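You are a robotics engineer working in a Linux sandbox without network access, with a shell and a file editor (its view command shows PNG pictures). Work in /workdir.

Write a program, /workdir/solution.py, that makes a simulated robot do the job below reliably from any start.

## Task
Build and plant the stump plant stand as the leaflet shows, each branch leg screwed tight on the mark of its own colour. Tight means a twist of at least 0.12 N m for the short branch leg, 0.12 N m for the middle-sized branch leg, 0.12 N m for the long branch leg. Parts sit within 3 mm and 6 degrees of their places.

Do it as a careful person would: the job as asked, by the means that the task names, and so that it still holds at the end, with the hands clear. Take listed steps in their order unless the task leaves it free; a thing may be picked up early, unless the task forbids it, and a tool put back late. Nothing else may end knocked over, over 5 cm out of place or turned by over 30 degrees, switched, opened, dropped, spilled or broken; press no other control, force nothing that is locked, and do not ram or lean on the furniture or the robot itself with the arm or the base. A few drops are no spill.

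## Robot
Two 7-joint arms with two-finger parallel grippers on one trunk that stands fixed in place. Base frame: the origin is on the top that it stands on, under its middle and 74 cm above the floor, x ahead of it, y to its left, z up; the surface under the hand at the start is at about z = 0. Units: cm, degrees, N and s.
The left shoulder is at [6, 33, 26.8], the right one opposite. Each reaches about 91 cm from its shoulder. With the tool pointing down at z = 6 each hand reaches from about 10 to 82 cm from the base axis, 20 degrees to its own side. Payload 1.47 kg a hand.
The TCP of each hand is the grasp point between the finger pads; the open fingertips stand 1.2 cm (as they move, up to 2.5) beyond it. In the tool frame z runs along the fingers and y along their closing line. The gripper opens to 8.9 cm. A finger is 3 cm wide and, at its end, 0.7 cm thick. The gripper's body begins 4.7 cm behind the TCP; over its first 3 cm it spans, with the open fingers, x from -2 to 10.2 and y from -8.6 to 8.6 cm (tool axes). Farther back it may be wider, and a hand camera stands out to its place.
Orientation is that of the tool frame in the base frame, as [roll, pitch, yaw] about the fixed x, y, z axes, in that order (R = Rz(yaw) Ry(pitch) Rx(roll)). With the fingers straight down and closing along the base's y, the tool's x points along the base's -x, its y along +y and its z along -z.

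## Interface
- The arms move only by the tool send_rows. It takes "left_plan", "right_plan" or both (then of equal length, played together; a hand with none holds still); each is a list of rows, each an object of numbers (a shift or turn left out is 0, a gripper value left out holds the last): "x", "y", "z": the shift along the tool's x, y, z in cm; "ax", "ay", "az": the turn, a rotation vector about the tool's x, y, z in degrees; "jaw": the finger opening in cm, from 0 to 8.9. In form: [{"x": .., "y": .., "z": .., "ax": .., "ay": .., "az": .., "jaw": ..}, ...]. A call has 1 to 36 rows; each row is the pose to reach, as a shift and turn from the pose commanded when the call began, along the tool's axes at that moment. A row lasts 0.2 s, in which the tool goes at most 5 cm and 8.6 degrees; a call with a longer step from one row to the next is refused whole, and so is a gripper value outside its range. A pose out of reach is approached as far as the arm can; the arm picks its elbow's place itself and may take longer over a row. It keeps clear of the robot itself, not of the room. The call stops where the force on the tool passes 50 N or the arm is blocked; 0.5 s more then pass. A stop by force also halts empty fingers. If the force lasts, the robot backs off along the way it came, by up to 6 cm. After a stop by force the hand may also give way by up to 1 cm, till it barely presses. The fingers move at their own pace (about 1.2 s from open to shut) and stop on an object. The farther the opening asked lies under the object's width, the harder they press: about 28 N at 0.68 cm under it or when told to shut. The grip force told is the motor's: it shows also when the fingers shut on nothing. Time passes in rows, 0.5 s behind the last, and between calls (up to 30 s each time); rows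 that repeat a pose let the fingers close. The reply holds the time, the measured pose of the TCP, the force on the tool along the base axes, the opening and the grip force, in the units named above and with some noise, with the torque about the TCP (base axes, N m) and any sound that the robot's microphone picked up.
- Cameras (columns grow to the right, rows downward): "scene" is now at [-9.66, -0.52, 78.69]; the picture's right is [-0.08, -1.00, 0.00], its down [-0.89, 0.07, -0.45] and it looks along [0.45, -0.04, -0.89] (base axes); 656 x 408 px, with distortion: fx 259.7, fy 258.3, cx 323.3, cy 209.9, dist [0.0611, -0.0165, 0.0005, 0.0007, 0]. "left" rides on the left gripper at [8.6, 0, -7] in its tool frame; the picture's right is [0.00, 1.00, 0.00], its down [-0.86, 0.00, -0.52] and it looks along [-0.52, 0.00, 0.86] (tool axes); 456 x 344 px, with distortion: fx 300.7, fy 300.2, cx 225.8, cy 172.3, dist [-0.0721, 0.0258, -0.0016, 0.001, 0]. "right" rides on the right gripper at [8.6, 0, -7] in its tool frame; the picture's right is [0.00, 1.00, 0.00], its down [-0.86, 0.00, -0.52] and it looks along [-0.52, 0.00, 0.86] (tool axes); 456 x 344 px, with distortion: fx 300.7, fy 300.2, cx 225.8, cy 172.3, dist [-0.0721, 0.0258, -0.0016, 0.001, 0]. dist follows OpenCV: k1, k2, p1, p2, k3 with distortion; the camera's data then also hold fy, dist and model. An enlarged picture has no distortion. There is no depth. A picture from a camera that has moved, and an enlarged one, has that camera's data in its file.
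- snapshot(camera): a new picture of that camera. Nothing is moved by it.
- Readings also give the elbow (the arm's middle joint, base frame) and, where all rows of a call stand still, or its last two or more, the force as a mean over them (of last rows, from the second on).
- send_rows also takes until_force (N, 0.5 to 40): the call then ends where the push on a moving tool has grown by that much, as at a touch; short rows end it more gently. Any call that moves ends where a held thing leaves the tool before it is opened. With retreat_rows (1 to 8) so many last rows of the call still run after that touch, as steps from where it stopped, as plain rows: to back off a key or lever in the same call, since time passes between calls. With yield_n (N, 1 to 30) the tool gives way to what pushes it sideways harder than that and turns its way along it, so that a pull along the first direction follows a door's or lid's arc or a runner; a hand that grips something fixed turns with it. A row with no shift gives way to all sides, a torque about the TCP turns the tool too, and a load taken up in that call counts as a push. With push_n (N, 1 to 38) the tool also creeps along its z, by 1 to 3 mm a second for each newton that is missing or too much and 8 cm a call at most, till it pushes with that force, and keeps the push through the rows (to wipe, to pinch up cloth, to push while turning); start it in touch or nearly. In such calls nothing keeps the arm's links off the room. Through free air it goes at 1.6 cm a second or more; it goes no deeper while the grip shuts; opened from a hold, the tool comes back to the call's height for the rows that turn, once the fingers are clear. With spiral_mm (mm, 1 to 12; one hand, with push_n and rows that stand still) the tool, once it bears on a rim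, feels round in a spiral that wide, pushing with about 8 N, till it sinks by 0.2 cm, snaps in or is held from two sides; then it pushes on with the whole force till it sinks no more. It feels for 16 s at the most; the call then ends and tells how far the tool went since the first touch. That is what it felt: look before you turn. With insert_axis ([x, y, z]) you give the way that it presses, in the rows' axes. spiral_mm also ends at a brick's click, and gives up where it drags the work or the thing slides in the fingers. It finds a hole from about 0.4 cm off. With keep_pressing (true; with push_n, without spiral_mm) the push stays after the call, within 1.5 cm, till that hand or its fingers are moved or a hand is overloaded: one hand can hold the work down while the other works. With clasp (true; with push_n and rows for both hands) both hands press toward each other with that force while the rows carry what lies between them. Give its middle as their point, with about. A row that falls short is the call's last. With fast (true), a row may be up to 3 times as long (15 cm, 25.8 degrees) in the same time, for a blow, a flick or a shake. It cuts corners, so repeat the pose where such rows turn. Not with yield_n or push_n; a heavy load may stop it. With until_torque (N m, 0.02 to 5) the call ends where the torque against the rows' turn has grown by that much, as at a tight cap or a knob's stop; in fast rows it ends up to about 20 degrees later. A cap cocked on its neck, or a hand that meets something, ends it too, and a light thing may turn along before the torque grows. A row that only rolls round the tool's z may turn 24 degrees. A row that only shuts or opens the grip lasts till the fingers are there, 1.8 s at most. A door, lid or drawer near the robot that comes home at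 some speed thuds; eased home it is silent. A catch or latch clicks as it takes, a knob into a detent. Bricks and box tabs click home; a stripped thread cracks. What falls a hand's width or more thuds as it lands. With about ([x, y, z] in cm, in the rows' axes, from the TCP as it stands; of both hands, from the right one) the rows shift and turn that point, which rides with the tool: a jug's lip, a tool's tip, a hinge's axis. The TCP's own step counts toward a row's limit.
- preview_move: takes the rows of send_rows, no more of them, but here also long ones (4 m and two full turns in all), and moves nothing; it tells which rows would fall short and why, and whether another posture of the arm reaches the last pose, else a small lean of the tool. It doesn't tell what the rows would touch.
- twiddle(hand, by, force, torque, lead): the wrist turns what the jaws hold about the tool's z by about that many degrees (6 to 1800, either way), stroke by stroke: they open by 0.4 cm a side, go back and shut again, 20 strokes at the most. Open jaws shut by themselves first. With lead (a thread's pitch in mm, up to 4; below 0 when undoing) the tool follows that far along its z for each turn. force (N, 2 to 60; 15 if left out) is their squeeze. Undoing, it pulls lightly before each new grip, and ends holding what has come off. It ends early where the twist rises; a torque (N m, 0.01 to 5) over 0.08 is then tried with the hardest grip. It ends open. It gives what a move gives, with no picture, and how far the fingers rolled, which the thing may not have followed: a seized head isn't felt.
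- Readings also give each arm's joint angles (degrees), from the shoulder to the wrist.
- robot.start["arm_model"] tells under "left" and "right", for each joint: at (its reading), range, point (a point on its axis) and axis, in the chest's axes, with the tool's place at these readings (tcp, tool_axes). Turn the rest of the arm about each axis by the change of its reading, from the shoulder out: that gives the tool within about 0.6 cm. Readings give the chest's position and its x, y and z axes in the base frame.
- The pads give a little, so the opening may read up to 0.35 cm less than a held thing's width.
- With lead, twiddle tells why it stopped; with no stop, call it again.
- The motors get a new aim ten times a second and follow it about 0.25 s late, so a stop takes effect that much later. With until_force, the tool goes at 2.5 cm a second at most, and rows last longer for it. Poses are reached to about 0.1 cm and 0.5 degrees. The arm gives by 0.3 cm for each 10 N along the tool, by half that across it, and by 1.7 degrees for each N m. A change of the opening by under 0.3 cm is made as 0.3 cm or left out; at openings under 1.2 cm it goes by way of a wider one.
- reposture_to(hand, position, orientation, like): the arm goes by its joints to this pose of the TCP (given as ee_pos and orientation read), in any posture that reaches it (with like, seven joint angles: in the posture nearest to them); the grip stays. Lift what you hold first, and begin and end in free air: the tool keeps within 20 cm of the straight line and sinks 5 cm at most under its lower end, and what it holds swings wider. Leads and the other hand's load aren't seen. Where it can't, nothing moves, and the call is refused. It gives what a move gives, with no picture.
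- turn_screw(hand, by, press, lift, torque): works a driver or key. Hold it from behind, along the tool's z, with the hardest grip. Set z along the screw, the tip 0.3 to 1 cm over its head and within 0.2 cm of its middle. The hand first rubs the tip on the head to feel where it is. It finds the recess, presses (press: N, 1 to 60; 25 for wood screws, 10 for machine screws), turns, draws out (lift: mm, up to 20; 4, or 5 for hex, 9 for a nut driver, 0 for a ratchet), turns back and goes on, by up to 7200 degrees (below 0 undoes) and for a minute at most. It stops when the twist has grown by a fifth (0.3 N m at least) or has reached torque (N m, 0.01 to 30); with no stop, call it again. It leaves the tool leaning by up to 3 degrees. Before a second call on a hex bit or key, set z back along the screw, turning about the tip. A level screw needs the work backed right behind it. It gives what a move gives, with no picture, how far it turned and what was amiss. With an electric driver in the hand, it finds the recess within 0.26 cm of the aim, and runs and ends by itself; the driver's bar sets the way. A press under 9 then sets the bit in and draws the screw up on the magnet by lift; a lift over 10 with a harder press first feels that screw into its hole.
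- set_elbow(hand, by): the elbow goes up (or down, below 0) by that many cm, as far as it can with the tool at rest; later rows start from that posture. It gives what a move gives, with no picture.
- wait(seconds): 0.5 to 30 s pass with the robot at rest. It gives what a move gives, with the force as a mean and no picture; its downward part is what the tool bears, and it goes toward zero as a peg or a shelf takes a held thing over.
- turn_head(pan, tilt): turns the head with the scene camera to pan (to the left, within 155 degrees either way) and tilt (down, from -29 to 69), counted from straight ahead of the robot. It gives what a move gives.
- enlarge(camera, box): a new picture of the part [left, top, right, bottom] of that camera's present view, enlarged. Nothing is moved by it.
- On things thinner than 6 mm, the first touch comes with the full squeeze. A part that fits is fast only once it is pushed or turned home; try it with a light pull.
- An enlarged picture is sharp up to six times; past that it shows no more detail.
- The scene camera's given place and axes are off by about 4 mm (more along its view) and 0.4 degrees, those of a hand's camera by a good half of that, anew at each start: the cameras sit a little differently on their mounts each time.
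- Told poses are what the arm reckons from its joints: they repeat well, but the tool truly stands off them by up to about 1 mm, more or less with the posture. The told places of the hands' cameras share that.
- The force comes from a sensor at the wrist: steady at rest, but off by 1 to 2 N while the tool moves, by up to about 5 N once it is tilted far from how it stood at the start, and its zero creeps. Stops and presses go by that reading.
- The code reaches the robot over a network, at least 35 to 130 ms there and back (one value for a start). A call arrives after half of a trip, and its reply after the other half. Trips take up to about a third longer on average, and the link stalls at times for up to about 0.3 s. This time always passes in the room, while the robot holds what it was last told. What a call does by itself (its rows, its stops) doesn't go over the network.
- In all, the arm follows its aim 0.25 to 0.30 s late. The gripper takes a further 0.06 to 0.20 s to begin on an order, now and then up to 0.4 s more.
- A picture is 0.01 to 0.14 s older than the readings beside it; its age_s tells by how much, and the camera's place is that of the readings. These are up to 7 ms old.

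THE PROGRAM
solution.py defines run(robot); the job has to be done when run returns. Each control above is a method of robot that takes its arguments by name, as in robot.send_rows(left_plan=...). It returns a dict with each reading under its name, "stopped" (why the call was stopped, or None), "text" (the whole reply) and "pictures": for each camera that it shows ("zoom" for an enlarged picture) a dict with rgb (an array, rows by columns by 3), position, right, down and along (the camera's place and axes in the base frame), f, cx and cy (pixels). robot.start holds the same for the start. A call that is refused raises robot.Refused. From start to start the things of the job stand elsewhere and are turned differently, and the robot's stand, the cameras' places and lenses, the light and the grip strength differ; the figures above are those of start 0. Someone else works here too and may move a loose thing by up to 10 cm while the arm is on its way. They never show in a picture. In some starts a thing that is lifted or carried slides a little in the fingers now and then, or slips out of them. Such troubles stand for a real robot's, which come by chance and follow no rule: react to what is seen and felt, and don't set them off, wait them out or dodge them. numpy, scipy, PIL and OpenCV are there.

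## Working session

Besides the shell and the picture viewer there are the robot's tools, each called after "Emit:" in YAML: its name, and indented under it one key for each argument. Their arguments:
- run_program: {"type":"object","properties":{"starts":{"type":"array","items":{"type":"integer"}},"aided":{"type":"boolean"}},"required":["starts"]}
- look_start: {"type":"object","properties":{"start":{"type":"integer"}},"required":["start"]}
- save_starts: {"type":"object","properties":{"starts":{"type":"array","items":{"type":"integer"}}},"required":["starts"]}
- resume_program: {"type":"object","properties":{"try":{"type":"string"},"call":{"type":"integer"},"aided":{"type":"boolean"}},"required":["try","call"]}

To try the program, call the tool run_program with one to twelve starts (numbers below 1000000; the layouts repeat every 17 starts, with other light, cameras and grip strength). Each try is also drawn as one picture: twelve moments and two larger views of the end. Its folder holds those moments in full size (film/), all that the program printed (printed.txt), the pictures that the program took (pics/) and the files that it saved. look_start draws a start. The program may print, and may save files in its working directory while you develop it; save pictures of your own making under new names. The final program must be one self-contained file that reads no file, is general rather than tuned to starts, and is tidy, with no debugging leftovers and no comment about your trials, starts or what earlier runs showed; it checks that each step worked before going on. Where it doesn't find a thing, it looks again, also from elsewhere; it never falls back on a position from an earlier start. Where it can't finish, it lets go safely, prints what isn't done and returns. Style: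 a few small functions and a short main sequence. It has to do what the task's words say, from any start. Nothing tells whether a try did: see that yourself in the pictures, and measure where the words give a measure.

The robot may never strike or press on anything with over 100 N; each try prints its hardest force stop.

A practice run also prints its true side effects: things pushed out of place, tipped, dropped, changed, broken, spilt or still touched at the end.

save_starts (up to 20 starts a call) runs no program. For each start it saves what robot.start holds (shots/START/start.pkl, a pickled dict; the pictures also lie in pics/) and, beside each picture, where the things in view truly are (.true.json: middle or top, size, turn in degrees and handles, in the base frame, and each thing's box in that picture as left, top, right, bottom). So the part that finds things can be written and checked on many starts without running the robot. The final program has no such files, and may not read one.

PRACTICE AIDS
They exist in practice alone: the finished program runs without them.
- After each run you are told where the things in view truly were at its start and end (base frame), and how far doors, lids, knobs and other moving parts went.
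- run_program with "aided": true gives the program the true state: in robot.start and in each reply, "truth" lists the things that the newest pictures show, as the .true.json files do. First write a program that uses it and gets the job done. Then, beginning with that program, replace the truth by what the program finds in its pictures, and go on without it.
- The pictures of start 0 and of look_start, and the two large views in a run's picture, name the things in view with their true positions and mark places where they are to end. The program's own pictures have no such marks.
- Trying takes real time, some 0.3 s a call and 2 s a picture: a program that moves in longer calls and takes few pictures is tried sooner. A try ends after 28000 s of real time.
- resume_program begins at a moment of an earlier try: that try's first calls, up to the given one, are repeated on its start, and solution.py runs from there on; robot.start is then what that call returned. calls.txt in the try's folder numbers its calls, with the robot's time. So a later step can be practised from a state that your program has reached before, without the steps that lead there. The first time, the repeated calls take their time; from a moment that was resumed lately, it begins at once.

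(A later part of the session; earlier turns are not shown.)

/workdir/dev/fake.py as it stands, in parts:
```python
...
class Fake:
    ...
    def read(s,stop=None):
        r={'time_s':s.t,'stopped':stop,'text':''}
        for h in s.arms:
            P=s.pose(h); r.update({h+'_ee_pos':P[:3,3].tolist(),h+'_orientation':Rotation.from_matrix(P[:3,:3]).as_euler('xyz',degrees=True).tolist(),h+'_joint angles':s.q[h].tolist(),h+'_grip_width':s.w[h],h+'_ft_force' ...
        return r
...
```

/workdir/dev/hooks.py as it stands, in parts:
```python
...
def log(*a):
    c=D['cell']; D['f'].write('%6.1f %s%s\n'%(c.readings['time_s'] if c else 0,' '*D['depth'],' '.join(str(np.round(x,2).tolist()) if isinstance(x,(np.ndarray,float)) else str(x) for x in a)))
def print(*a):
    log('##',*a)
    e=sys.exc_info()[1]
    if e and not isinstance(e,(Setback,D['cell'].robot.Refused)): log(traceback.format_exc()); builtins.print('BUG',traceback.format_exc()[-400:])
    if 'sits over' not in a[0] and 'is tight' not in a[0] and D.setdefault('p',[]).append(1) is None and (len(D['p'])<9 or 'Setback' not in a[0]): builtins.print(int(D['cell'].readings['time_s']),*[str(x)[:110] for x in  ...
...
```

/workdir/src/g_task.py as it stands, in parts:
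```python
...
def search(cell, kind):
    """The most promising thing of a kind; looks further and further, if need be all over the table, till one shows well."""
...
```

```bash
cd /workdir && cat > /tmp/t70.py <<'E'
import glob,re
for d in sorted(glob.glob('runs/02[6-9]_start*')):
    try: L=open(d+'/log.txt').read().split('\n')
    except: continue
    cur=None
    for l in L:
        m=re.search(r' mount (\w+) (\w+) (\d)',l)
        if m: cur=[m.groups(),l.split()[0]]; continue
        if cur and cur[0][2]=='0':
            if 'load moved' in l: cur.append('ADOPT' if 'ADOPT' in l else '')
            if 'touch_down' in l: cur.append(l.split('->')[1].split('off')[0]+l.split(']')[1]+']')
            if 'sink ->' in l:
                if float(d[5:8])<29 or 'start57' not in d or float(cur[1])<900: print(d[5:],cur[0][1],cur[1],*cur[2:],l.split()[0],l.split('->')[1])
                cur=None
E
python3 /tmp/t70.py | sed 's/, /,/g' | awk '{print}' | cut -c1-130 | tail -75
```

```text
026_start34 red 260.0   0.43  [0.5,-0.5,0.3] 269.4  True [-0.04,-0.03,0.43] [0.5,-0.5,0.3]
026_start34 yellow 641.5   0.79  [0.5,-0.8,0.5] 664.4  False [-0.36,-0.18,0.77] [1.2,-2.0,3.2]
026_start34 yellow 665.6   0.78  [0.7,-0.7,0.7] 690.0  False [-0.34,0.07,0.78] [0.6,-1.9,3.1]
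026_start34 yellow 691.1   0.78  [0.5,-1.1,0.3] 714.1  False [-0.23,-0.15,0.79] [1.4,-1.4,2.9]
026_start34 yellow 1121.3   0.72  [1.4,-1.3,0.7] 1132.6  True [-0.09,0.06,0.39] [-1.0,-1.1,-0.4]
026_start34 blue 1239.7   0.41  [0.5,-1.7,1.3] 1251.2  True [-0.04,0.02,0.41] [0.5,-1.7,1.3]
026_start35 red 135.4   0.42  [-0.1,-0.2,0.5] 144.1  True [-0.01,-0.06,0.42] [-0.1,-0.2,0.5]
026_start35 yellow 331.1   0.81  [-0.5,-0.5,0.1] 343.4  True [0.09,0.03,0.53] [-0.2,0.5,3.7]
026_start35 blue 456.4   0.4  [-0.3,-0.6,0.5] 468.6  True [0.02,-0.03,0.4] [-0.3,-0.6,0.5]
026_start36 red 124.6   0.78  [0.1,-0.2,-0.4] 140.5  True [0.01,-0.02,0.43] [-2.9,1.1,0.5]
026_start36 yellow 840.3   0.43  [-0.7,1.4,0.0] 852.5  True [-0.04,0.02,0.43] [-0.7,1.4,0.0]
026_start36 blue 962.0   0.41  [-0.7,0.0,-1.1] 974.9  True [-0.03,-0.04,0.41] [-0.7,0.0,-1.1]
026_start37 red 131.7   0.46  [-0.2,-0.4,0.5] 144.8  True [-0.02,-0.04,0.46] [-0.2,-0.4,0.5]
026_start37 yellow 458.5 ADOPT  0.63  [-0.7,-0.1,-0.2] 473.6  True [-0.08,0.04,0.27] [0.4,-3.2,-0.5]
026_start37 blue 590.1   0.41  [-0.9,0.0,0.2] 602.0  True [0.01,-0.02,0.41] [-0.9,0.0,0.2]
026_start38 red 125.5   0.4  [0.1,0.2,0.3] 135.3  True [0.01,-0.03,0.4] [0.1,0.2,0.3]
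026_start38 yellow 271.4   0.44  [0.4,-0.1,0.2] 280.8  True [0.0,0.01,0.44] [0.4,-0.1,0.2]
026_start38 blue 377.5   0.3  [-0.1,-0.4,0.2] 385.5  True [0.02,0.02,0.3] [-0.1,-0.4,0.2]
026_start39 red 138.7   0.67  [1.1,-0.2,-0.8] 152.3  True [0.05,0.01,0.42] [1.7,2.8,2.9]
026_start39 yellow 294.8   0.41  [0.8,-0.1,-0.7] 304.3  True [-0.0,0.05,0.41] [0.8,-0.1,-0.7]
026_start39 blue 417.9   0.43  [0.6,-0.2,-1.0] 427.7  True [0.03,0.01,0.43] [0.6,-0.2,-1.0]
026_start40 red 153.1   0.48  [0.3,-0.3,0.3] 168.1  True [0.0,-0.02,0.48] [0.3,-0.3,0.3]
026_start40 yellow 351.0   0.42  [1.5,-0.8,-1.2] 363.6  True [0.03,-0.01,0.42] [1.5,-0.8,-1.2]
026_start40 blue 476.5   0.41  [2.1,0.1,-3.3] 487.4  True [-0.0,0.02,0.41] [2.1,0.1,-3.3]
026_start41 red 123.1   0.79  [-0.4,0.0,0.1] 134.0  True [-0.12,-0.01,0.52] [2.0,0.6,-0.1]
026_start41 yellow 271.1   0.42  [-1.7,-0.4,0.7] 281.0  True [-0.01,0.01,0.42] [-1.7,-0.4,0.7]
026_start41 blue 391.1   0.42  [1.3,0.4,-2.5] 401.8  True [0.01,0.02,0.42] [1.3,0.4,-2.5]
026_start43 red 115.6   0.76  [-0.1,-0.1,0.3] 124.9  True [-0.06,-0.07,0.58] [1.1,-2.3,-0.8]
026_start43 yellow 269.7   0.76  [-0.2,-0.2,0.4] 283.2  True [-0.07,-0.08,0.39] [0.3,-2.8,-1.0]
026_start43 blue 387.3   0.38  [-0.5,-0.5,0.1] 396.4  True [0.0,-0.01,0.38] [-0.5,-0.5,0.1]
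026_start46 red 164.4   0.79  [-0.1,-0.1,0.4] 173.8  True [-0.12,-0.04,0.56] [0.1,-0.4,-0.5]
026_start46 yellow 324.0   0.8  [-0.1,-0.5,-0.2] 334.4  True [0.04,-0.06,0.53] [-2.3,-1.2,-0.8]
026_start46 blue 448.4   0.81  [0.3,0.3,0.2] 458.8  True [-0.05,-0.01,0.43] [-0.3,-2.3,0.3]
026_start47 red 113.0   0.88  [-0.5,0.0,0.1] 125.5  True [-0.15,0.04,0.52] [-7.0,-2.3,4.8]
026_start47 yellow 278.8   0.41  [0.7,1.1,-2.1] 290.4  True [0.02,0.03,0.41] [0.7,1.1,-2.1]
026_start47 blue 393.7   0.44  [-0.5,0.3,0.5] 403.9  True [0.05,0.02,0.44] [-0.5,0.3,0.5]
026_start48 red 230.5   0.73  [-0.4,0.0,0.1] 244.8  True [-0.07,0.04,0.5] [0.7,-1.8,-0.1]
026_start48 yellow 399.9   0.81  [0.0,0.4,0.2] 410.9  True [-0.03,-0.18,0.55] [2.8,0.1,-0.1]
026_start48 blue 524.3   0.67  [-0.1,-0.2,-0.8] 537.9  True [-0.02,0.03,0.38] [-6.7,3.7,3.4]
029_start49 red 163.5   0.41  [0.1,0.8,0.4] 180.7  True [-0.07,0.01,0.41] [0.1,0.8,0.4]
029_start49 yellow 391.8   0.74  [-0.1,1.1,-0.1] 408.4  True [0.01,0.05,0.38] [-6.7,4.4,5.7]
029_start49 blue 535.7   0.42  [-0.1,0.0,-0.3] 546.5  True [-0.03,0.05,0.42] [-0.1,0.0,-0.3]
029_start50 red 212.6   0.5  [0.0,-0.6,-1.4] 228.3  True [-0.01,-0.05,0.5] [0.0,-0.6,-1.4]
029_start50 yellow 378.2   0.79  [0.0,-0.7,0.2] 394.1  True [-0.01,-0.04,0.56] [-2.8,-3.4,0.1]
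029_start50 blue 492.9   0.79  [0.1,0.0,0.2] 506.0  True [-0.15,-0.06,0.59] [2.7,-1.9,-0.1]
029_start51 red 190.5   0.7  [0.4,0.3,-0.3] 203.8  True [-0.08,0.04,0.46] [-0.4,0.4,0.1]
029_start51 yellow 353.2   0.42  [1.3,1.4,-1.2] 361.9  True [0.0,-0.05,0.42] [1.3,1.4,-1.2]
029_start51 blue 466.0   0.4  [0.2,0.1,0.1] 476.8  True [-0.05,0.01,0.4] [0.2,0.1,0.1]
029_start52 red 332.2   0.4  [-0.5,-0.3,0.2] 346.2  True [-0.04,-0.05,0.4] [-0.5,-0.3,0.2]
029_start52 yellow 525.2   0.42  [1.9,-1.1,-0.2] 537.4  True [0.01,0.01,0.42] [1.9,-1.1,-0.2]
029_start52 blue 650.6   0.75  [0.4,-0.2,0.1] 666.4  True [0.04,-0.21,0.58] [1.3,1.1,-0.8]
029_start53 red 120.4   0.4  [-0.3,0.6,-2.5] 132.9  True [-0.03,0.05,0.4] [-0.3,0.6,-2.5]
029_start53 yellow 353.4   0.42  [-0.5,-0.9,0.6] 369.9  True [-0.0,-0.0,0.42] [-0.5,-0.9,0.6]
029_start53 blue 480.2   0.8  [-0.9,0.8,0.6] 491.1  True [0.02,0.05,0.58] [-2.7,0.7,0.1]
029_start54 red 126.0   0.4  [-1.0,0.0,0.6] 135.7  True [0.01,0.01,0.4] [-1.0,0.0,0.6]
029_start54 yellow 323.7   0.78  [0.5,-0.1,-0.4] 336.6  True [-0.02,-0.0,0.49] [-1.1,2.2,-0.3]
029_start54 blue 454.7   0.46  [1.1,0.2,0.2] 465.9  True [0.02,-0.0,0.46] [1.1,0.2,0.2]
029_start55 red 169.8   0.7  [-0.7,0.0,0.0] 179.7  True [-0.06,0.02,0.48] [0.0,-0.5,-0.1]
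029_start55 yellow 322.0   0.77  [-0.1,-0.4,0.2] 332.5  True [0.02,-0.04,0.55] [-1.4,-2.1,-0.6]
029_start55 blue 444.2   0.43  [-0.2,0.4,-0.1] 452.7  True [-0.04,0.03,0.43] [-0.2,0.4,-0.1]
029_start56 red 182.8   0.71  [0.0,1.1,-0.4] 197.9  True [-0.04,0.08,0.39] [-1.5,3.7,-0.4]
029_start56 yellow 339.9   0.4  [0.3,0.4,-0.6] 350.9  True [0.05,0.03,0.4] [0.3,0.4,-0.6]
029_start56 blue 458.8   0.38  [-1.0,2.8,1.0] 470.5  True [0.04,0.03,0.38] [-1.0,2.8,1.0]
029_start57 red 147.4   0.89  [-0.1,-0.5,-0.1] 163.8  True [-0.11,0.02,0.49] [-2.5,-3.5,-0.9]
029_start57 yellow 341.2   0.85  [0.5,-0.2,0.1] 353.9  True [-0.01,-0.06,0.44] [-3.1,-7.8,5.2]
029_start57 blue 462.9 ADOPT  1.02  [0.4,0.4,0.4] 488.1  False [-0.4,0.11,0.62] [3.6,-7.4,3.1]
029_start58 red 148.2   0.39  [-0.7,1.2,0.1] 159.9  True [-0.07,-0.03,0.39] [-0.7,1.2,0.1]
029_start58 yellow 303.5   0.38  [-1.0,-0.6,-0.8] 313.2  True [-0.0,0.0,0.38] [-1.0,-0.6,-0.8]
029_start58 blue 419.6   0.73  [0.3,0.6,-0.3] 431.0  True [0.01,0.01,0.42] [-3.5,0.7,1.4]
029_start59 red 158.7   0.42  [0.1,-0.2,0.4] 170.7  True [-0.01,-0.01,0.42] [0.1,-0.2,0.4]
029_start59 yellow 322.0   0.81  [0.1,0.6,0.0] 333.6  True [0.04,0.09,0.45] [-0.3,2.1,3.3]
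029_start59 blue 449.4   0.38  [0.3,0.5,0.6] 459.2  True [0.03,-0.02,0.38] [0.3,0.5,0.6]
029_start60 red 124.8   0.44  [0.3,0.2,0.8] 133.4  True [-0.01,0.02,0.44] [0.3,0.2,0.8]
029_start60 yellow 275.6   0.4  [1.5,-1.0,-1.4] 286.0  True [0.02,-0.01,0.4] [1.5,-1.0,-1.4]
029_start60 blue 392.8   0.61  [-0.3,0.2,-0.7] 405.1  True [0.04,0.04,0.28] [0.2,-3.2,2.2]
```

```bash
cd /workdir && awk '$1>=455 && $1<=541' runs/029_start57/log.txt | grep -v "route" | cut -c1-170; sed -n 300,335p runs/029_start57/calls.txt | cut -c1-220
```

```text
 461.6   look 32 right call 289
 461.6  close_on -> seeming [0.12, 0.01, -0.04] [-1.28, -0.0] 
 462.9 pick_up -> w 2.21
 462.9 mount right blue 0
 466.4  look 33 right call 292
 466.4  load moved [-0.14, -0.03, -0.04] [0.24, -0.0] w 2.21  ADOPT [-0.21, -0.0] 
 466.4  locate_stand -> True [25.94, -35.98, -89.79] 
 472.3   touch_down -> 1.02 off [0.0, -0.0] [0.4, 0.4, 0.4]
 476.0   FORCE call 299 send_rows right [-6.6, -3.4, 5.8] [-0.07, 0.16, 0.0]
 478.4   FORCE call 301 send_rows right [8.7, 4.5, 2.2] [0.2, 0.08, 0.01]
 480.8   FORCE call 303 send_rows right [-5.3, -4.5, 7.0] [-0.03, 0.09, 0.0]
 483.2   FORCE call 305 send_rows right [0.5, 9.5, 0.0] [0.18, 0.11, -0.27]
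 484.4   FORCE call 306 send_rows right [6.5, 8.5, 3.0] [0.25, 0.14, -0.14]
 485.7   FORCE call 307 send_rows right [6.8, 8.2, 3.0] [0.23, 0.09, 0.01]
 488.1  sink -> False [-0.4, 0.11, 0.62] [3.6, -7.4, 3.1]
 490.1  FORCE call 310 send_rows right [0.3, 0.0, -16.2] [0.02, 0.06, 0.0]
 490.1 ## Setback: the long leg did not find its seat.
 490.1 mount right blue 0
 491.5  FORCE call 311 reposture_to right [0.7, -0.2, -16.4] [0.03, 0.13, -0.01]
 491.5  look 34 right call 312
 491.5  load moved [0.0, 0.0, 0.0] [0.0, -0.0] w 2.21 
 491.5  locate_stand -> False [25.94, -35.98, -89.79] 
 491.5 ## Setback: the stand is not where it was.
 494.3 FORCE call 313 send_rows right [0.4, 0.0, -15.8] [0.0, 0.07, 0.0]
 498.7 look 35 right call 315
 498.7 load moved [-0.29, -0.0, -0.06] [-6.41, -0.0] w 2.16  ADOPT [-0.37, -0.0] 
 499.6  FORCE call 316 send_rows right [-1.3, -2.0, 9.5] [-0.16, 0.25, 0.01]
 500.7 touch_down -> 5.83 off [0.18, 0.0] [0.9, -0.5, 0.0]
 500.7 ## Setback: the long leg met something on the way down.
 505.6 FORCE call 320 reposture_to right [-7.4, -7.6, 11.2] [-0.25, 0.31, 0.0]
 505.6 look 36 right call 321
 505.6 load moved [0.0, 0.0, 0.0] [0.0, -0.0] w 2.16 
 506.9  STOP call 322 send_rows stopped in row 1 (right hand): the force on the tool passed its limit at 50 N (the readings are from after the stop); the commanded pose i
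 506.9 ## Setback: stopped in row 1 (right hand): the force on the tool passed its limit at 50 N (the readings are from after the stop); the commanded pose is now the mea
 513.4 look 37 right call 325
 513.4 load moved [0.0, 0.0, 0.0] [0.0, -0.0] w 2.21 
 514.4  FORCE call 326 send_rows right [1.7, 14.5, 9.5] [0.2, -0.07, 0.23]
 515.4 touch_down -> 6.14 off [-0.05, 1.16] [0.1, 0.4, 0.5]
 515.4 ## Setback: the long leg met something on the way down.
 520.5 look 38 right call 331
 520.5 load moved [0.0, 0.0, 0.0] [0.0, -0.0] w 2.21 
 522.6 touch_down -> 4.94 off [-0.34, 0.41] [-0.2, 1.1, 0.8]
 522.6 ## Setback: the long leg met something on the way down.
 527.2 look 39 right call 337
 527.2 load moved [0.0, 0.0, 0.0] [0.0, -0.0] w 2.21 
 529.2 touch_down -> 4.95 off [-0.23, 0.23] [0.3, 0.4, 0.8]
 529.2 ## Setback: the long leg met something on the way down.
 533.5 look 40 right call 342
 533.5 load moved [0.0, 0.0, 0.0] [0.0, -0.0] w 2.21 
 534.5  FORCE call 343 send_rows right [-9.3, -2.4, 17.8] [-0.29, 0.1, -0.1]
 535.6 touch_down -> 6.12 off [-0.36, 0.49] [-1.1, -1.6, 1.8]
 535.6 ## Setback: the long leg met something on the way down.
 539.1 look 41 right call 347
 539.1 load moved [0.0, 0.0, 0.0] [0.0, -0.0] w 2.21 
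 540.1  FORCE call 348 send_rows right [-10.4, 0.6, 7.6] [0.05, 0.23, 0.01]
 540.8 touch_down -> 5.21 off [-0.5, 0.24] [-0.7, -0.4, 0.3]
 540.8 ## Setback: the long leg met something on the way down.
300 480.8 s send_rows
301 482.0 s send_rows
302 483.2 s send_rows
303 484.4 s send_rows
304 485.7 s send_rows
305 486.9 s send_rows
306 488.1 s send_rows
307 490.1 s send_rows
308 491.5 s reposture_to
309 491.6 s enlarge
310 494.3 s send_rows
311 498.7 s reposture_to
312 498.7 s enlarge
313 499.6 s send_rows
314 500.7 s send_rows
315 502.5 s send_rows
316 504.5 s reposture_to
317 505.6 s reposture_to
318 505.7 s enlarge
319 506.9 s send_rows
320 509.2 s send_rows
321 513.4 s reposture_to
322 513.5 s enlarge
323 514.4 s send_rows
324 515.4 s send_rows
325 517.0 s send_rows
326 519.4 s reposture_to
327 520.5 s reposture_to
328 520.5 s enlarge
329 521.5 s send_rows
330 522.6 s send_rows
331 524.2 s send_rows
332 526.1 s reposture_to
333 527.2 s reposture_to
334 527.3 s enlarge
335 528.2 s send_rows
```

```bash
cd /workdir && grep -n "saucer\|mount .* 2$\|touch_down\|seat " runs/029_start54/log.txt | awk -F: '{print $2}' | awk '$1<900' | sed 's/, /,/g; s/  */ /g' | cut -c1-150 | grep -v "survey" | sed -n 1,70p; grep -n "STUDS" src/*.py
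```

```text
 16.8 admit saucer 0.73 [54,-46] 
 16.8 admit saucer 0.71 [58,-29] 
 16.8 admit saucer 0.71 [68,-28] 
 45.2 admit saucer 0.81 [52,-45] z0.5 
 111.2 touch_down -> 0.05 off [-0.02,-0.0] [-0.4,0.1,0.4]
 135.7 touch_down -> 0.4 off [0.01,0.01] [-1.0,0.0,0.6]
 139.5 seat red 0 True trust 0.66 [0.01,0.02,-0.0] 
 141.4 seat red 0 True trust 0.64 [0.04,0.05,0.0] 
 252.9 touch_down -> -0.0 off [0.04,0.08] [0.5,0.2,0.6]
 304.8 touch_down -> -0.09 off [-0.01,0.04] [0.5,-0.4,0.7]
 335.4 touch_down -> 0.78 off [-0.03,0.01] [0.5,-0.1,-0.4]
 340.7 seat yellow 0 True trust 0.57 [0.0,0.01,0.0] 
 342.9 seat yellow 0 True trust 0.57 [-0.01,0.06,0.0] 
 465.9 touch_down -> 0.46 off [0.02,-0.0] [1.1,0.2,0.2]
 470.3 seat blue 0 True trust 0.58 [0.0,-0.07,0.0] 
 472.3 seat blue 0 True trust 0.6 [-0.02,0.03,0.0] 
 578.4 touch_down -> 0.83 off [0.05,-0.06] [0.8,0.3,-0.8]
 589.8 seat red 1 True trust 0.67 [-0.05,-0.01,-0.37] 
 613.0 touch_down -> 0.78 off [-0.04,0.06] [0.3,0.3,-1.2]
 623.7 seat yellow 1 True trust 0.62 [0.14,0.01,0.51] 
 650.4 touch_down -> 0.01 off [0.0,-0.03] [0.3,0.3,0.0]
 654.0 seat blue 1 True trust 0.69 [0.01,-0.0,0.82] 
 654.0 pick_up saucer 0.69 [52,-45] z0.6 right cost 2.5 tilt -0 w 6.6
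 657.9 scrutinise -> saucer 0.76 [53,-46] z0.6 
 657.9 lose saucer 0.80 [53,-46] examine
 667.8 mount right red 2
 677.1 touch_down -> 0.69 off [-0.0,-0.0] [0.8,1.1,0.0]
 678.3 ## Setback
 678.3 mount right red 2
 685.2 touch_down -> 0.64 off [0.04,-0.02] [0.6,1.0,0.1]
 686.5 ## Setback
 686.5 mount right red 2
 693.5 touch_down -> 0.63 off [-0.0,0.05] [0.6,0.9,-0.3]
 694.7 ## Setback
 708.6 touch_down -> 0.7 off [-0.03,-0.0] [0.3,0.1,0.1]
 711.0 release -> saucer 0.60 [33,-48] z0.7 tilt 0
 728.6 seat red 1 False trust 0.56 [0.0,-0.05,-6.38] 
 733.7 seat red 1 True trust 0.69 [0.01,0.03,-4.53] 
 735.8 seat yellow 1 True trust 0.74 [0.08,0.09,-0.99] 
 739.7 seat blue 1 True trust 0.69 [-0.01,-0.02,0.27] 
 739.7 pick_up saucer 0.73 [67,-27] right cost 1.4 tilt -0 w 6.6
 748.2 scrutinise -> saucer 0.86 [66,-27] 
 760.2 mount right red 2
 772.5 touch_down -> 0.0 off [0.05,0.03] [-0.2,0.0,0.5]
 776.6 release -> saucer 0.60 [40,-27] z9.6 tilt -0
 776.6 seat red 2 True trust 0.86 [0.04,0.0,-0.0] 
 776.6 ## The saucer sits over the red mark.
 776.6 pick_up saucer 0.75 [56,-29] right cost 0.8 tilt -0 w 6.6
 779.2 scrutinise -> saucer 0.80 [56,-29] 
 788.7 mount right yellow 2
 798.9 touch_down -> -0.02 off [0.06,0.06] [0.3,0.0,0.9]
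 802.5 release -> saucer 0.60 [39,-18] z12.2 tilt -0
 802.5 seat yellow 2 True trust 0.84 [-0.01,0.01,0.0] 
 802.5 ## The saucer sits over the yellow mark.
 802.5 pick_up saucer 0.60 [33,-48] right cost 0.8 tilt -0 w 6.6
 805.2 scrutinise -> saucer 0.83 [33,-48] 
 816.2 mount right blue 2
 825.2 touch_down -> -0.05 off [0.05,-0.02] [-0.1,0.1,0.7]
 828.8 release -> saucer 0.60 [32,-23] z14.8 tilt -0
 828.8 seat blue 2 True trust 0.81 [-0.05,0.04,0.0] 
 828.8 ## The saucer sits over the blue mark.
 863.4 touch_down -> 0.06 off [0.02,-0.06] [0.5,0.2,0.1]
 889.7 touch_down -> 0.14 off [-0.03,0.01] [0.0,0.1,1.2]
 893.3 seat red 3 True trust 0.81 [0.07,-0.07,-0.0] 
src/b_shapes.py:52:STUDS = {colour: spin(angle) @ frame((5, 0, 5)) for colour, angle in MARKS.items()}
src/b_shapes.py:57:          for colour, stud in STUDS.items()]
src/g_task.py:426:    return STUDS[mark] @ frame((0, 0, sum((leg, 1.6, 0.55, 0.55)[:layer])), (0, 0, 90))
```

```bash
cd /workdir && for d in runs/02[1-9]_start*; do [ -f $d/log.txt ] && echo -n "$(basename $d | sed 's/_start/:/') $(tail -1 $d/log.txt | awk '{print int($1)}') | "; done; echo; cat /tmp/ed.py; cat dev/fake.py
```

```text
021:17 950 | 021:18 1057 | 021:19 1043 | 021:22 1038 | 021:25 1047 | 021:27 1216 | 021:28 1103 | 021:29 1317 | 021:30 2636 | 021:31 1023 | 021:32 1248 | 021:33 1138 | 026:34 1911 | 026:35 977 | 026:36 1594 | 026:37 2333 | 026:38 983 | 026:39 940 | 026:40 1020 | 026:41 1110 | 026:43 997 | 026:46 1221 | 026:47 1060 | 026:48 1161 | 028:0 1168 | 028:1 1601 | 028:11 2157 | 028:13 1524 | 028:2 1720 | 028:4 1684 | 028:5 1549 | 028:6 1967 | 028:8 2147 | 028:9 1715 | 029:49 1320 | 029:50 1158 | 029:51 974 | 029:52 1189 | 029:53 1094 | 029:54 1109 | 029:55 1165 | 029:56 1011 | 029:57 6999 | 029:58 931 | 029:59 1116 | 029:60 1014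 | 
def sub(path, old, new):
    s=open('/workdir/'+path).read(); assert s.count(old)==1,(path,s.count(old),old[:80]); open('/workdir/'+path,'w').write(s.replace(old,new))
def func(path, name, new, indent=''):
    """replace def name(...) block"""
    import re
    s=open('/workdir/'+path).read(); m=list(re.finditer(r'^'+indent+r'def '+name+r'\(.*\n(?:(?:'+indent+r' .*)?\n)*',s,re.M)); assert len(m)==1,(name,len(m)); m=m[0]
    tail=re.search(r'\n*\Z',m[0])[0]
    open('/workdir/'+path,'w').write(s[:m.start()]+(new.strip('\n')+tail if new else '')+s[m.end():])
exec(open('/workdir/dev/lib.py').read())
import io
def rgb_of(c):
    c={'plank':'wood','grit':'grey'}.get(c,c)
    b,rg,bg=[m for n,m,_ in COLOURS if n==c][{'grey':-1,'wood':-1,'table':0,'blue':2}.get(c,0)]; g=b-(rg+bg)/3
    return ((np.exp([g+rg,g,g+bg])-.1)*(105,115,92)).clip(0,255)
class Fake:
    class Refused(Exception): pass
    def __init__(s,n,seed=0):
        st,o,things=truths(n); L=pickle.load(open('/workdir/data/leaf.pkl','rb'))[n]; s.T,s.half=L[1:]; s.leaf=Thing('leaflet',L[0]); s.rng=np.random.default_rng(seed)
        s.things=[t for t in things if t.kind!='leaflet']; s.arms={h:Arm(st,h) for h in('left','right')}; s.q={h:np.array(st[h+'_joint angles'],float) for h in s.arms}
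        if seed:
            s.things=[t for t in s.things if t.kind in('stump','strip','long leg')]
            s.things=[t.at(frame(t.pose[:3,3])@spin(s.rng.uniform(0,360))) if t.kind=='stump' else t for t in s.things]
        for k in STOCK:
            while sum(t.kind==k for t in s.things)<STOCK[k]:
                p=np.r_[s.rng.uniform((3,-70),(85,30)),0]; t=resting(Thing(k,np.eye(4)),p,90 if 'leg' in k else 0,s.rng.uniform(0,360)); pts=np.pad(t.points()[::5],((0,0),(0,1)))[None]
                if (s.half-np.abs(placed(inv(s.T),p)[:2])).min()>4 and gaps(pts,s.things+[s.leaf,Thing('post',np.eye(4))])[0]>2.5 and placed(inv(s.leaf.pose),p)[1]<-10 and min(norm(p-a.base) for a in s.arms.values())>11.5 and 12<norm(p-[x for x in s.things if x.kind=='stump'][0].middle())<45: s.things.append(t)
        s.w={h:8.9 for h in s.arms}; s.held={h:None for h in s.arms}; s.t=0; s.turn={}; s.tz={h:0 for h in s.arms}; s.head=o['wide'][0]; s.pan=-10; s.hits=[]
        s.cam={h:inv(s.pose(h))@Picture(st['pictures'][h]).pose for h in s.arms}; s.start=dict(st); s.start.update(s.read()); s.st=st
    def pose(s,h): return s.arms[h].poses(s.q[h][None])[0]
    def read(s,stop=None):
        r={'time_s':s.t,'stopped':stop,'text':''}
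        for h in s.arms:
            P=s.pose(h); r.update({h+'_ee_pos':P[:3,3].tolist(),h+'_orientation':Rotation.from_matrix(P[:3,:3]).as_euler('xyz',degrees=True).tolist(),h+'_joint angles':s.q[h].tolist(),h+'_grip_width':s.w[h],h+'_ft_force':[0,0,0],h+'_ft_torque':[0,0,s.tz[h]]})
        return r
    def turn_head(s,pan,tilt): s.pan=pan; s.t+=1; return s.read()
    def wait(s,seconds): s.t+=seconds; return s.read()
    def enlarge(s,camera,box):
        if camera=='scene': base=s.head; C=Picture(base).pose; C=frame(C[:3,3])@spin(s.pan+10)@frame(-C[:3,3])@C
        else: base=s.st['pictures'][camera]; C=s.pose(camera)@s.cam[camera]
        H,W=base['rgb'].shape[:2]; z=W/(box[2]-box[0])
        d=dict(rgb=np.zeros((H,W,3),np.uint8),position=C[:3,3],right=C[:3,0],down=C[:3,1],along=C[:3,2],f=base['f']*z,cx=(base['cx']-box[0])*z,cy=(base['cy']-box[1])*z); P=Picture(d)
        ths=[t for t in s.things+[s.leaf] if placed(inv(C),t.middle())[2]>3]; b,c=draw(ths,P) if ths else (np.zeros((H,W),int),['table'])
        im=np.array([rgb_of(x if x not in('rough','room') else 'bark')*(.8+.2*((i*7)%3)) for i,x in enumerate(c)])[b]
        g=P.at_height(np.mgrid[:W,:H].T.astype(float),0); out=(np.abs(placed(inv(s.T),g)[...,:2])>s.half).any(2); im[out&(b==0)]=rgb_of('bark')
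        d['rgb']=(im+s.rng.normal(0,1.5,im.shape)).clip(1,255).astype(np.uint8); return dict(s.read(),pictures={'zoom':d})
    def put(s,h,q):
        s.q[h]=q
        if s.held[h]: t,rel=s.held[h]; t.pose=s.pose(h)@rel
        B=s.arms[h].balls(q[None],s.w[h]); P=s.pose(h)
        g=gaps(B[:,7:],[t for t in s.things+[s.leaf] if not(s.held[h] and t is s.held[h][0]) and apart(t.pose@frame((0,0,GRIPS[t.kind].height if t.kind in GRIPS else 0)),P)>2.6])[0]
        if g<-.05: s.hits.append((round(s.t),round(g,2)))
    def reposture_to(s,hand,position,orientation,like):
        for q in np.linspace(s.q[hand],like,8)[1:]: s.put(hand,q)
        s.t+=2.2; return s.read()
    def send_rows(s,left_plan=None,right_plan=None,until_force=None,until_torque=None,push_n=None,spiral_mm=None):
        h='left' if left_plan else 'right'; rows=left_plan or right_plan; P0=s.pose(h); s.t+=.6; assert len(rows)<=36; last=np.zeros(6)
        for r in rows:
            v=np.array([r.get(k,0) for k in ROW]); assert norm(v[:3]-last[:3])<=5 and norm(v[3:]-last[3:])<=(24 if set(r)=={'az'} else 8.6); s.t+=.2; d=v-last; last=v
            P=P0@frame(v[:3],v[3:]); q,ok=s.arms[h].postures(P[None],s.q[h][None])
            if set(r)=={'az'}: q=s.q[h][None]+np.eye(7)[6]*d[5]*s.arms[h].mirror; ok=[abs(q[0,6])<179]
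            if not ok[0]: s.hits.append((round(s.t),'reach')); return s.read()
            s.put(h,q[0])
            if s.held[h]:
                t=s.held[h][0]
                if 'leg' in t.kind and 4.5<t.pose[2,3]<5.7 and set(r)=={'az'}:
                    s.turn[t.kind]=s.turn.get(t.kind,0)+d[5]
                    if s.turn[t.kind]>1430:
                        s.tz[h]+=.08; t.pose[2,3]=5; s.held[h]=(t,inv(s.pose(h))@t.pose)
                        if until_torque: return s.read('as asked')
                st=[x for x in s.things if x.kind=='stump'][0]; floor=0
                for m in COLUMNS:
                    if t.kind in COLUMNS[m] and apart(st.pose@STUDS[m],t.pose)<1: l=COLUMNS[m].index(t.kind); floor=seat_of(m,l)[2,3]+.4*(l==0)
                z=t.points()[:,2].min()
                if until_force and z<floor: s.put(h,s.arms[h].postures(lifted(P,floor-z)[None],q)[0][0]); return s.read('as asked')
            if 'jaw' in r:
                s.w[h]=r['jaw']; s.held[h]=None; s.tz[h]=0; s.t+=.6*(len(rows)==1)
                for t in s.things:
                    if t.kind in GRIPS and r['jaw']<GRIPS[t.kind].width:
                        g=placed(inv(P)@t.pose,(0,0,GRIPS[t.kind].height))
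                        if abs(g[0])<1.6 and abs(g[1])<1 and 0<g[2]<fingertip(GRIPS[t.kind].width): t.pose=P@frame((0,-g[1],0))@inv(P)@t.pose; s.held[h]=(t,inv(P)@t.pose); s.w[h]=GRIPS[t.kind].width
        return s.read()
if __name__=='__main__':
    base=dict(globals())
    for a in sys.argv[1:]:
        n,_,seed=a.partition(':'); os.makedirs(f'/tmp/fake/{a}',exist_ok=True); os.chdir('/workdir'); R=Fake(int(n),int(seed or 0)); os.chdir(f'/tmp/fake/{a}')
        G={}; exec(compile(open('/workdir/solution.py').read(),'solution.py','exec'),G); sys.stdout.write(f'== {a}\n'); G['run'](R); print('hits',R.hits[:8],flush=True)
```

```bash
cd /workdir && ls runs/029_start54 | head -20; cat runs/029_start54/printed.txt | head -30; cat dev/score.py
```

```text
calls.txt
film
film.png
log.txt
looks.pkl
pics
printed.txt
solution.py
678 Setback: the saucer did not find its seat.
686 Setback: the saucer did not find its seat.
694 Setback: the saucer did not find its seat.
1109 The stand is built and planted.
real 2134 cpu 130
exec(open('/workdir/dev/lib.py').read())
# per column: where each layer ended against the leg; and the pot just after it was let go
A={k:[] for k in ('slice','saucer','pot0','pot','potrel','plant','plantrel','yaw')}
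for d in sorted(glob.glob('/workdir/runs/%s_*'%sys.argv[1])):
    st,L=load_run(d.split("/")[-1]); out=[]
    for mark,col in COLUMNS.items():
        pos={}
        for r in L:
            if r['stump'] is None: continue
            for l in range(5):
                if (mark,l) in r['mounted']:
                    g=(r['stump']@seat_of(mark,l))[:3,3]; T=r['readings'].get('truth') or []
                    c=[t for t in T if NAMES.get(t['name'])==col[l] and norm(np.array(t['centre'][:2])-g[:2])<1 and t['centre'][2]>g[2]]
                    S=[t for t in T if t['name']=='stump foot']
                    if S: last=S[0]
                    if c:
                        pos[l]=np.array(c[0]['centre'][:2])
                        if l==3 and (mark,4) not in r['mounted']: pos['p0']=pos[l]
                        if l==1: pos['yaw']=(c[0]['yaw']-last['yaw']-MARKS[mark]-90+90)%180-90
        if not all(k in pos for k in (1,2,3,4)): out.append('incomplete'); continue
        ref=pos[1]; v=dict(slice=norm(pos[1]-pos.get(0,ref)),saucer=norm(pos[2]-ref),pot0=norm(pos.get('p0',pos[3])-ref),pot=norm(pos[3]-ref),potrel=norm(pos[3]-pos[2]),plant=norm(pos[4]-ref),plantrel=norm(pos[4]-pos[3]),yaw=abs(pos['yaw']))
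        for k in v: A[k].append(v[k])
        out.append('sau %.2f pot %.2f>%.2f pl %.2f y%d'%(v['saucer'],v['pot0'],v['pot'],v['plant'],v['yaw']))
    print(d.split('start')[-1],' | '.join(out))
for k in A: print(k,np.percentile(A[k],[50,90,100]).round(2),end='; ')
```

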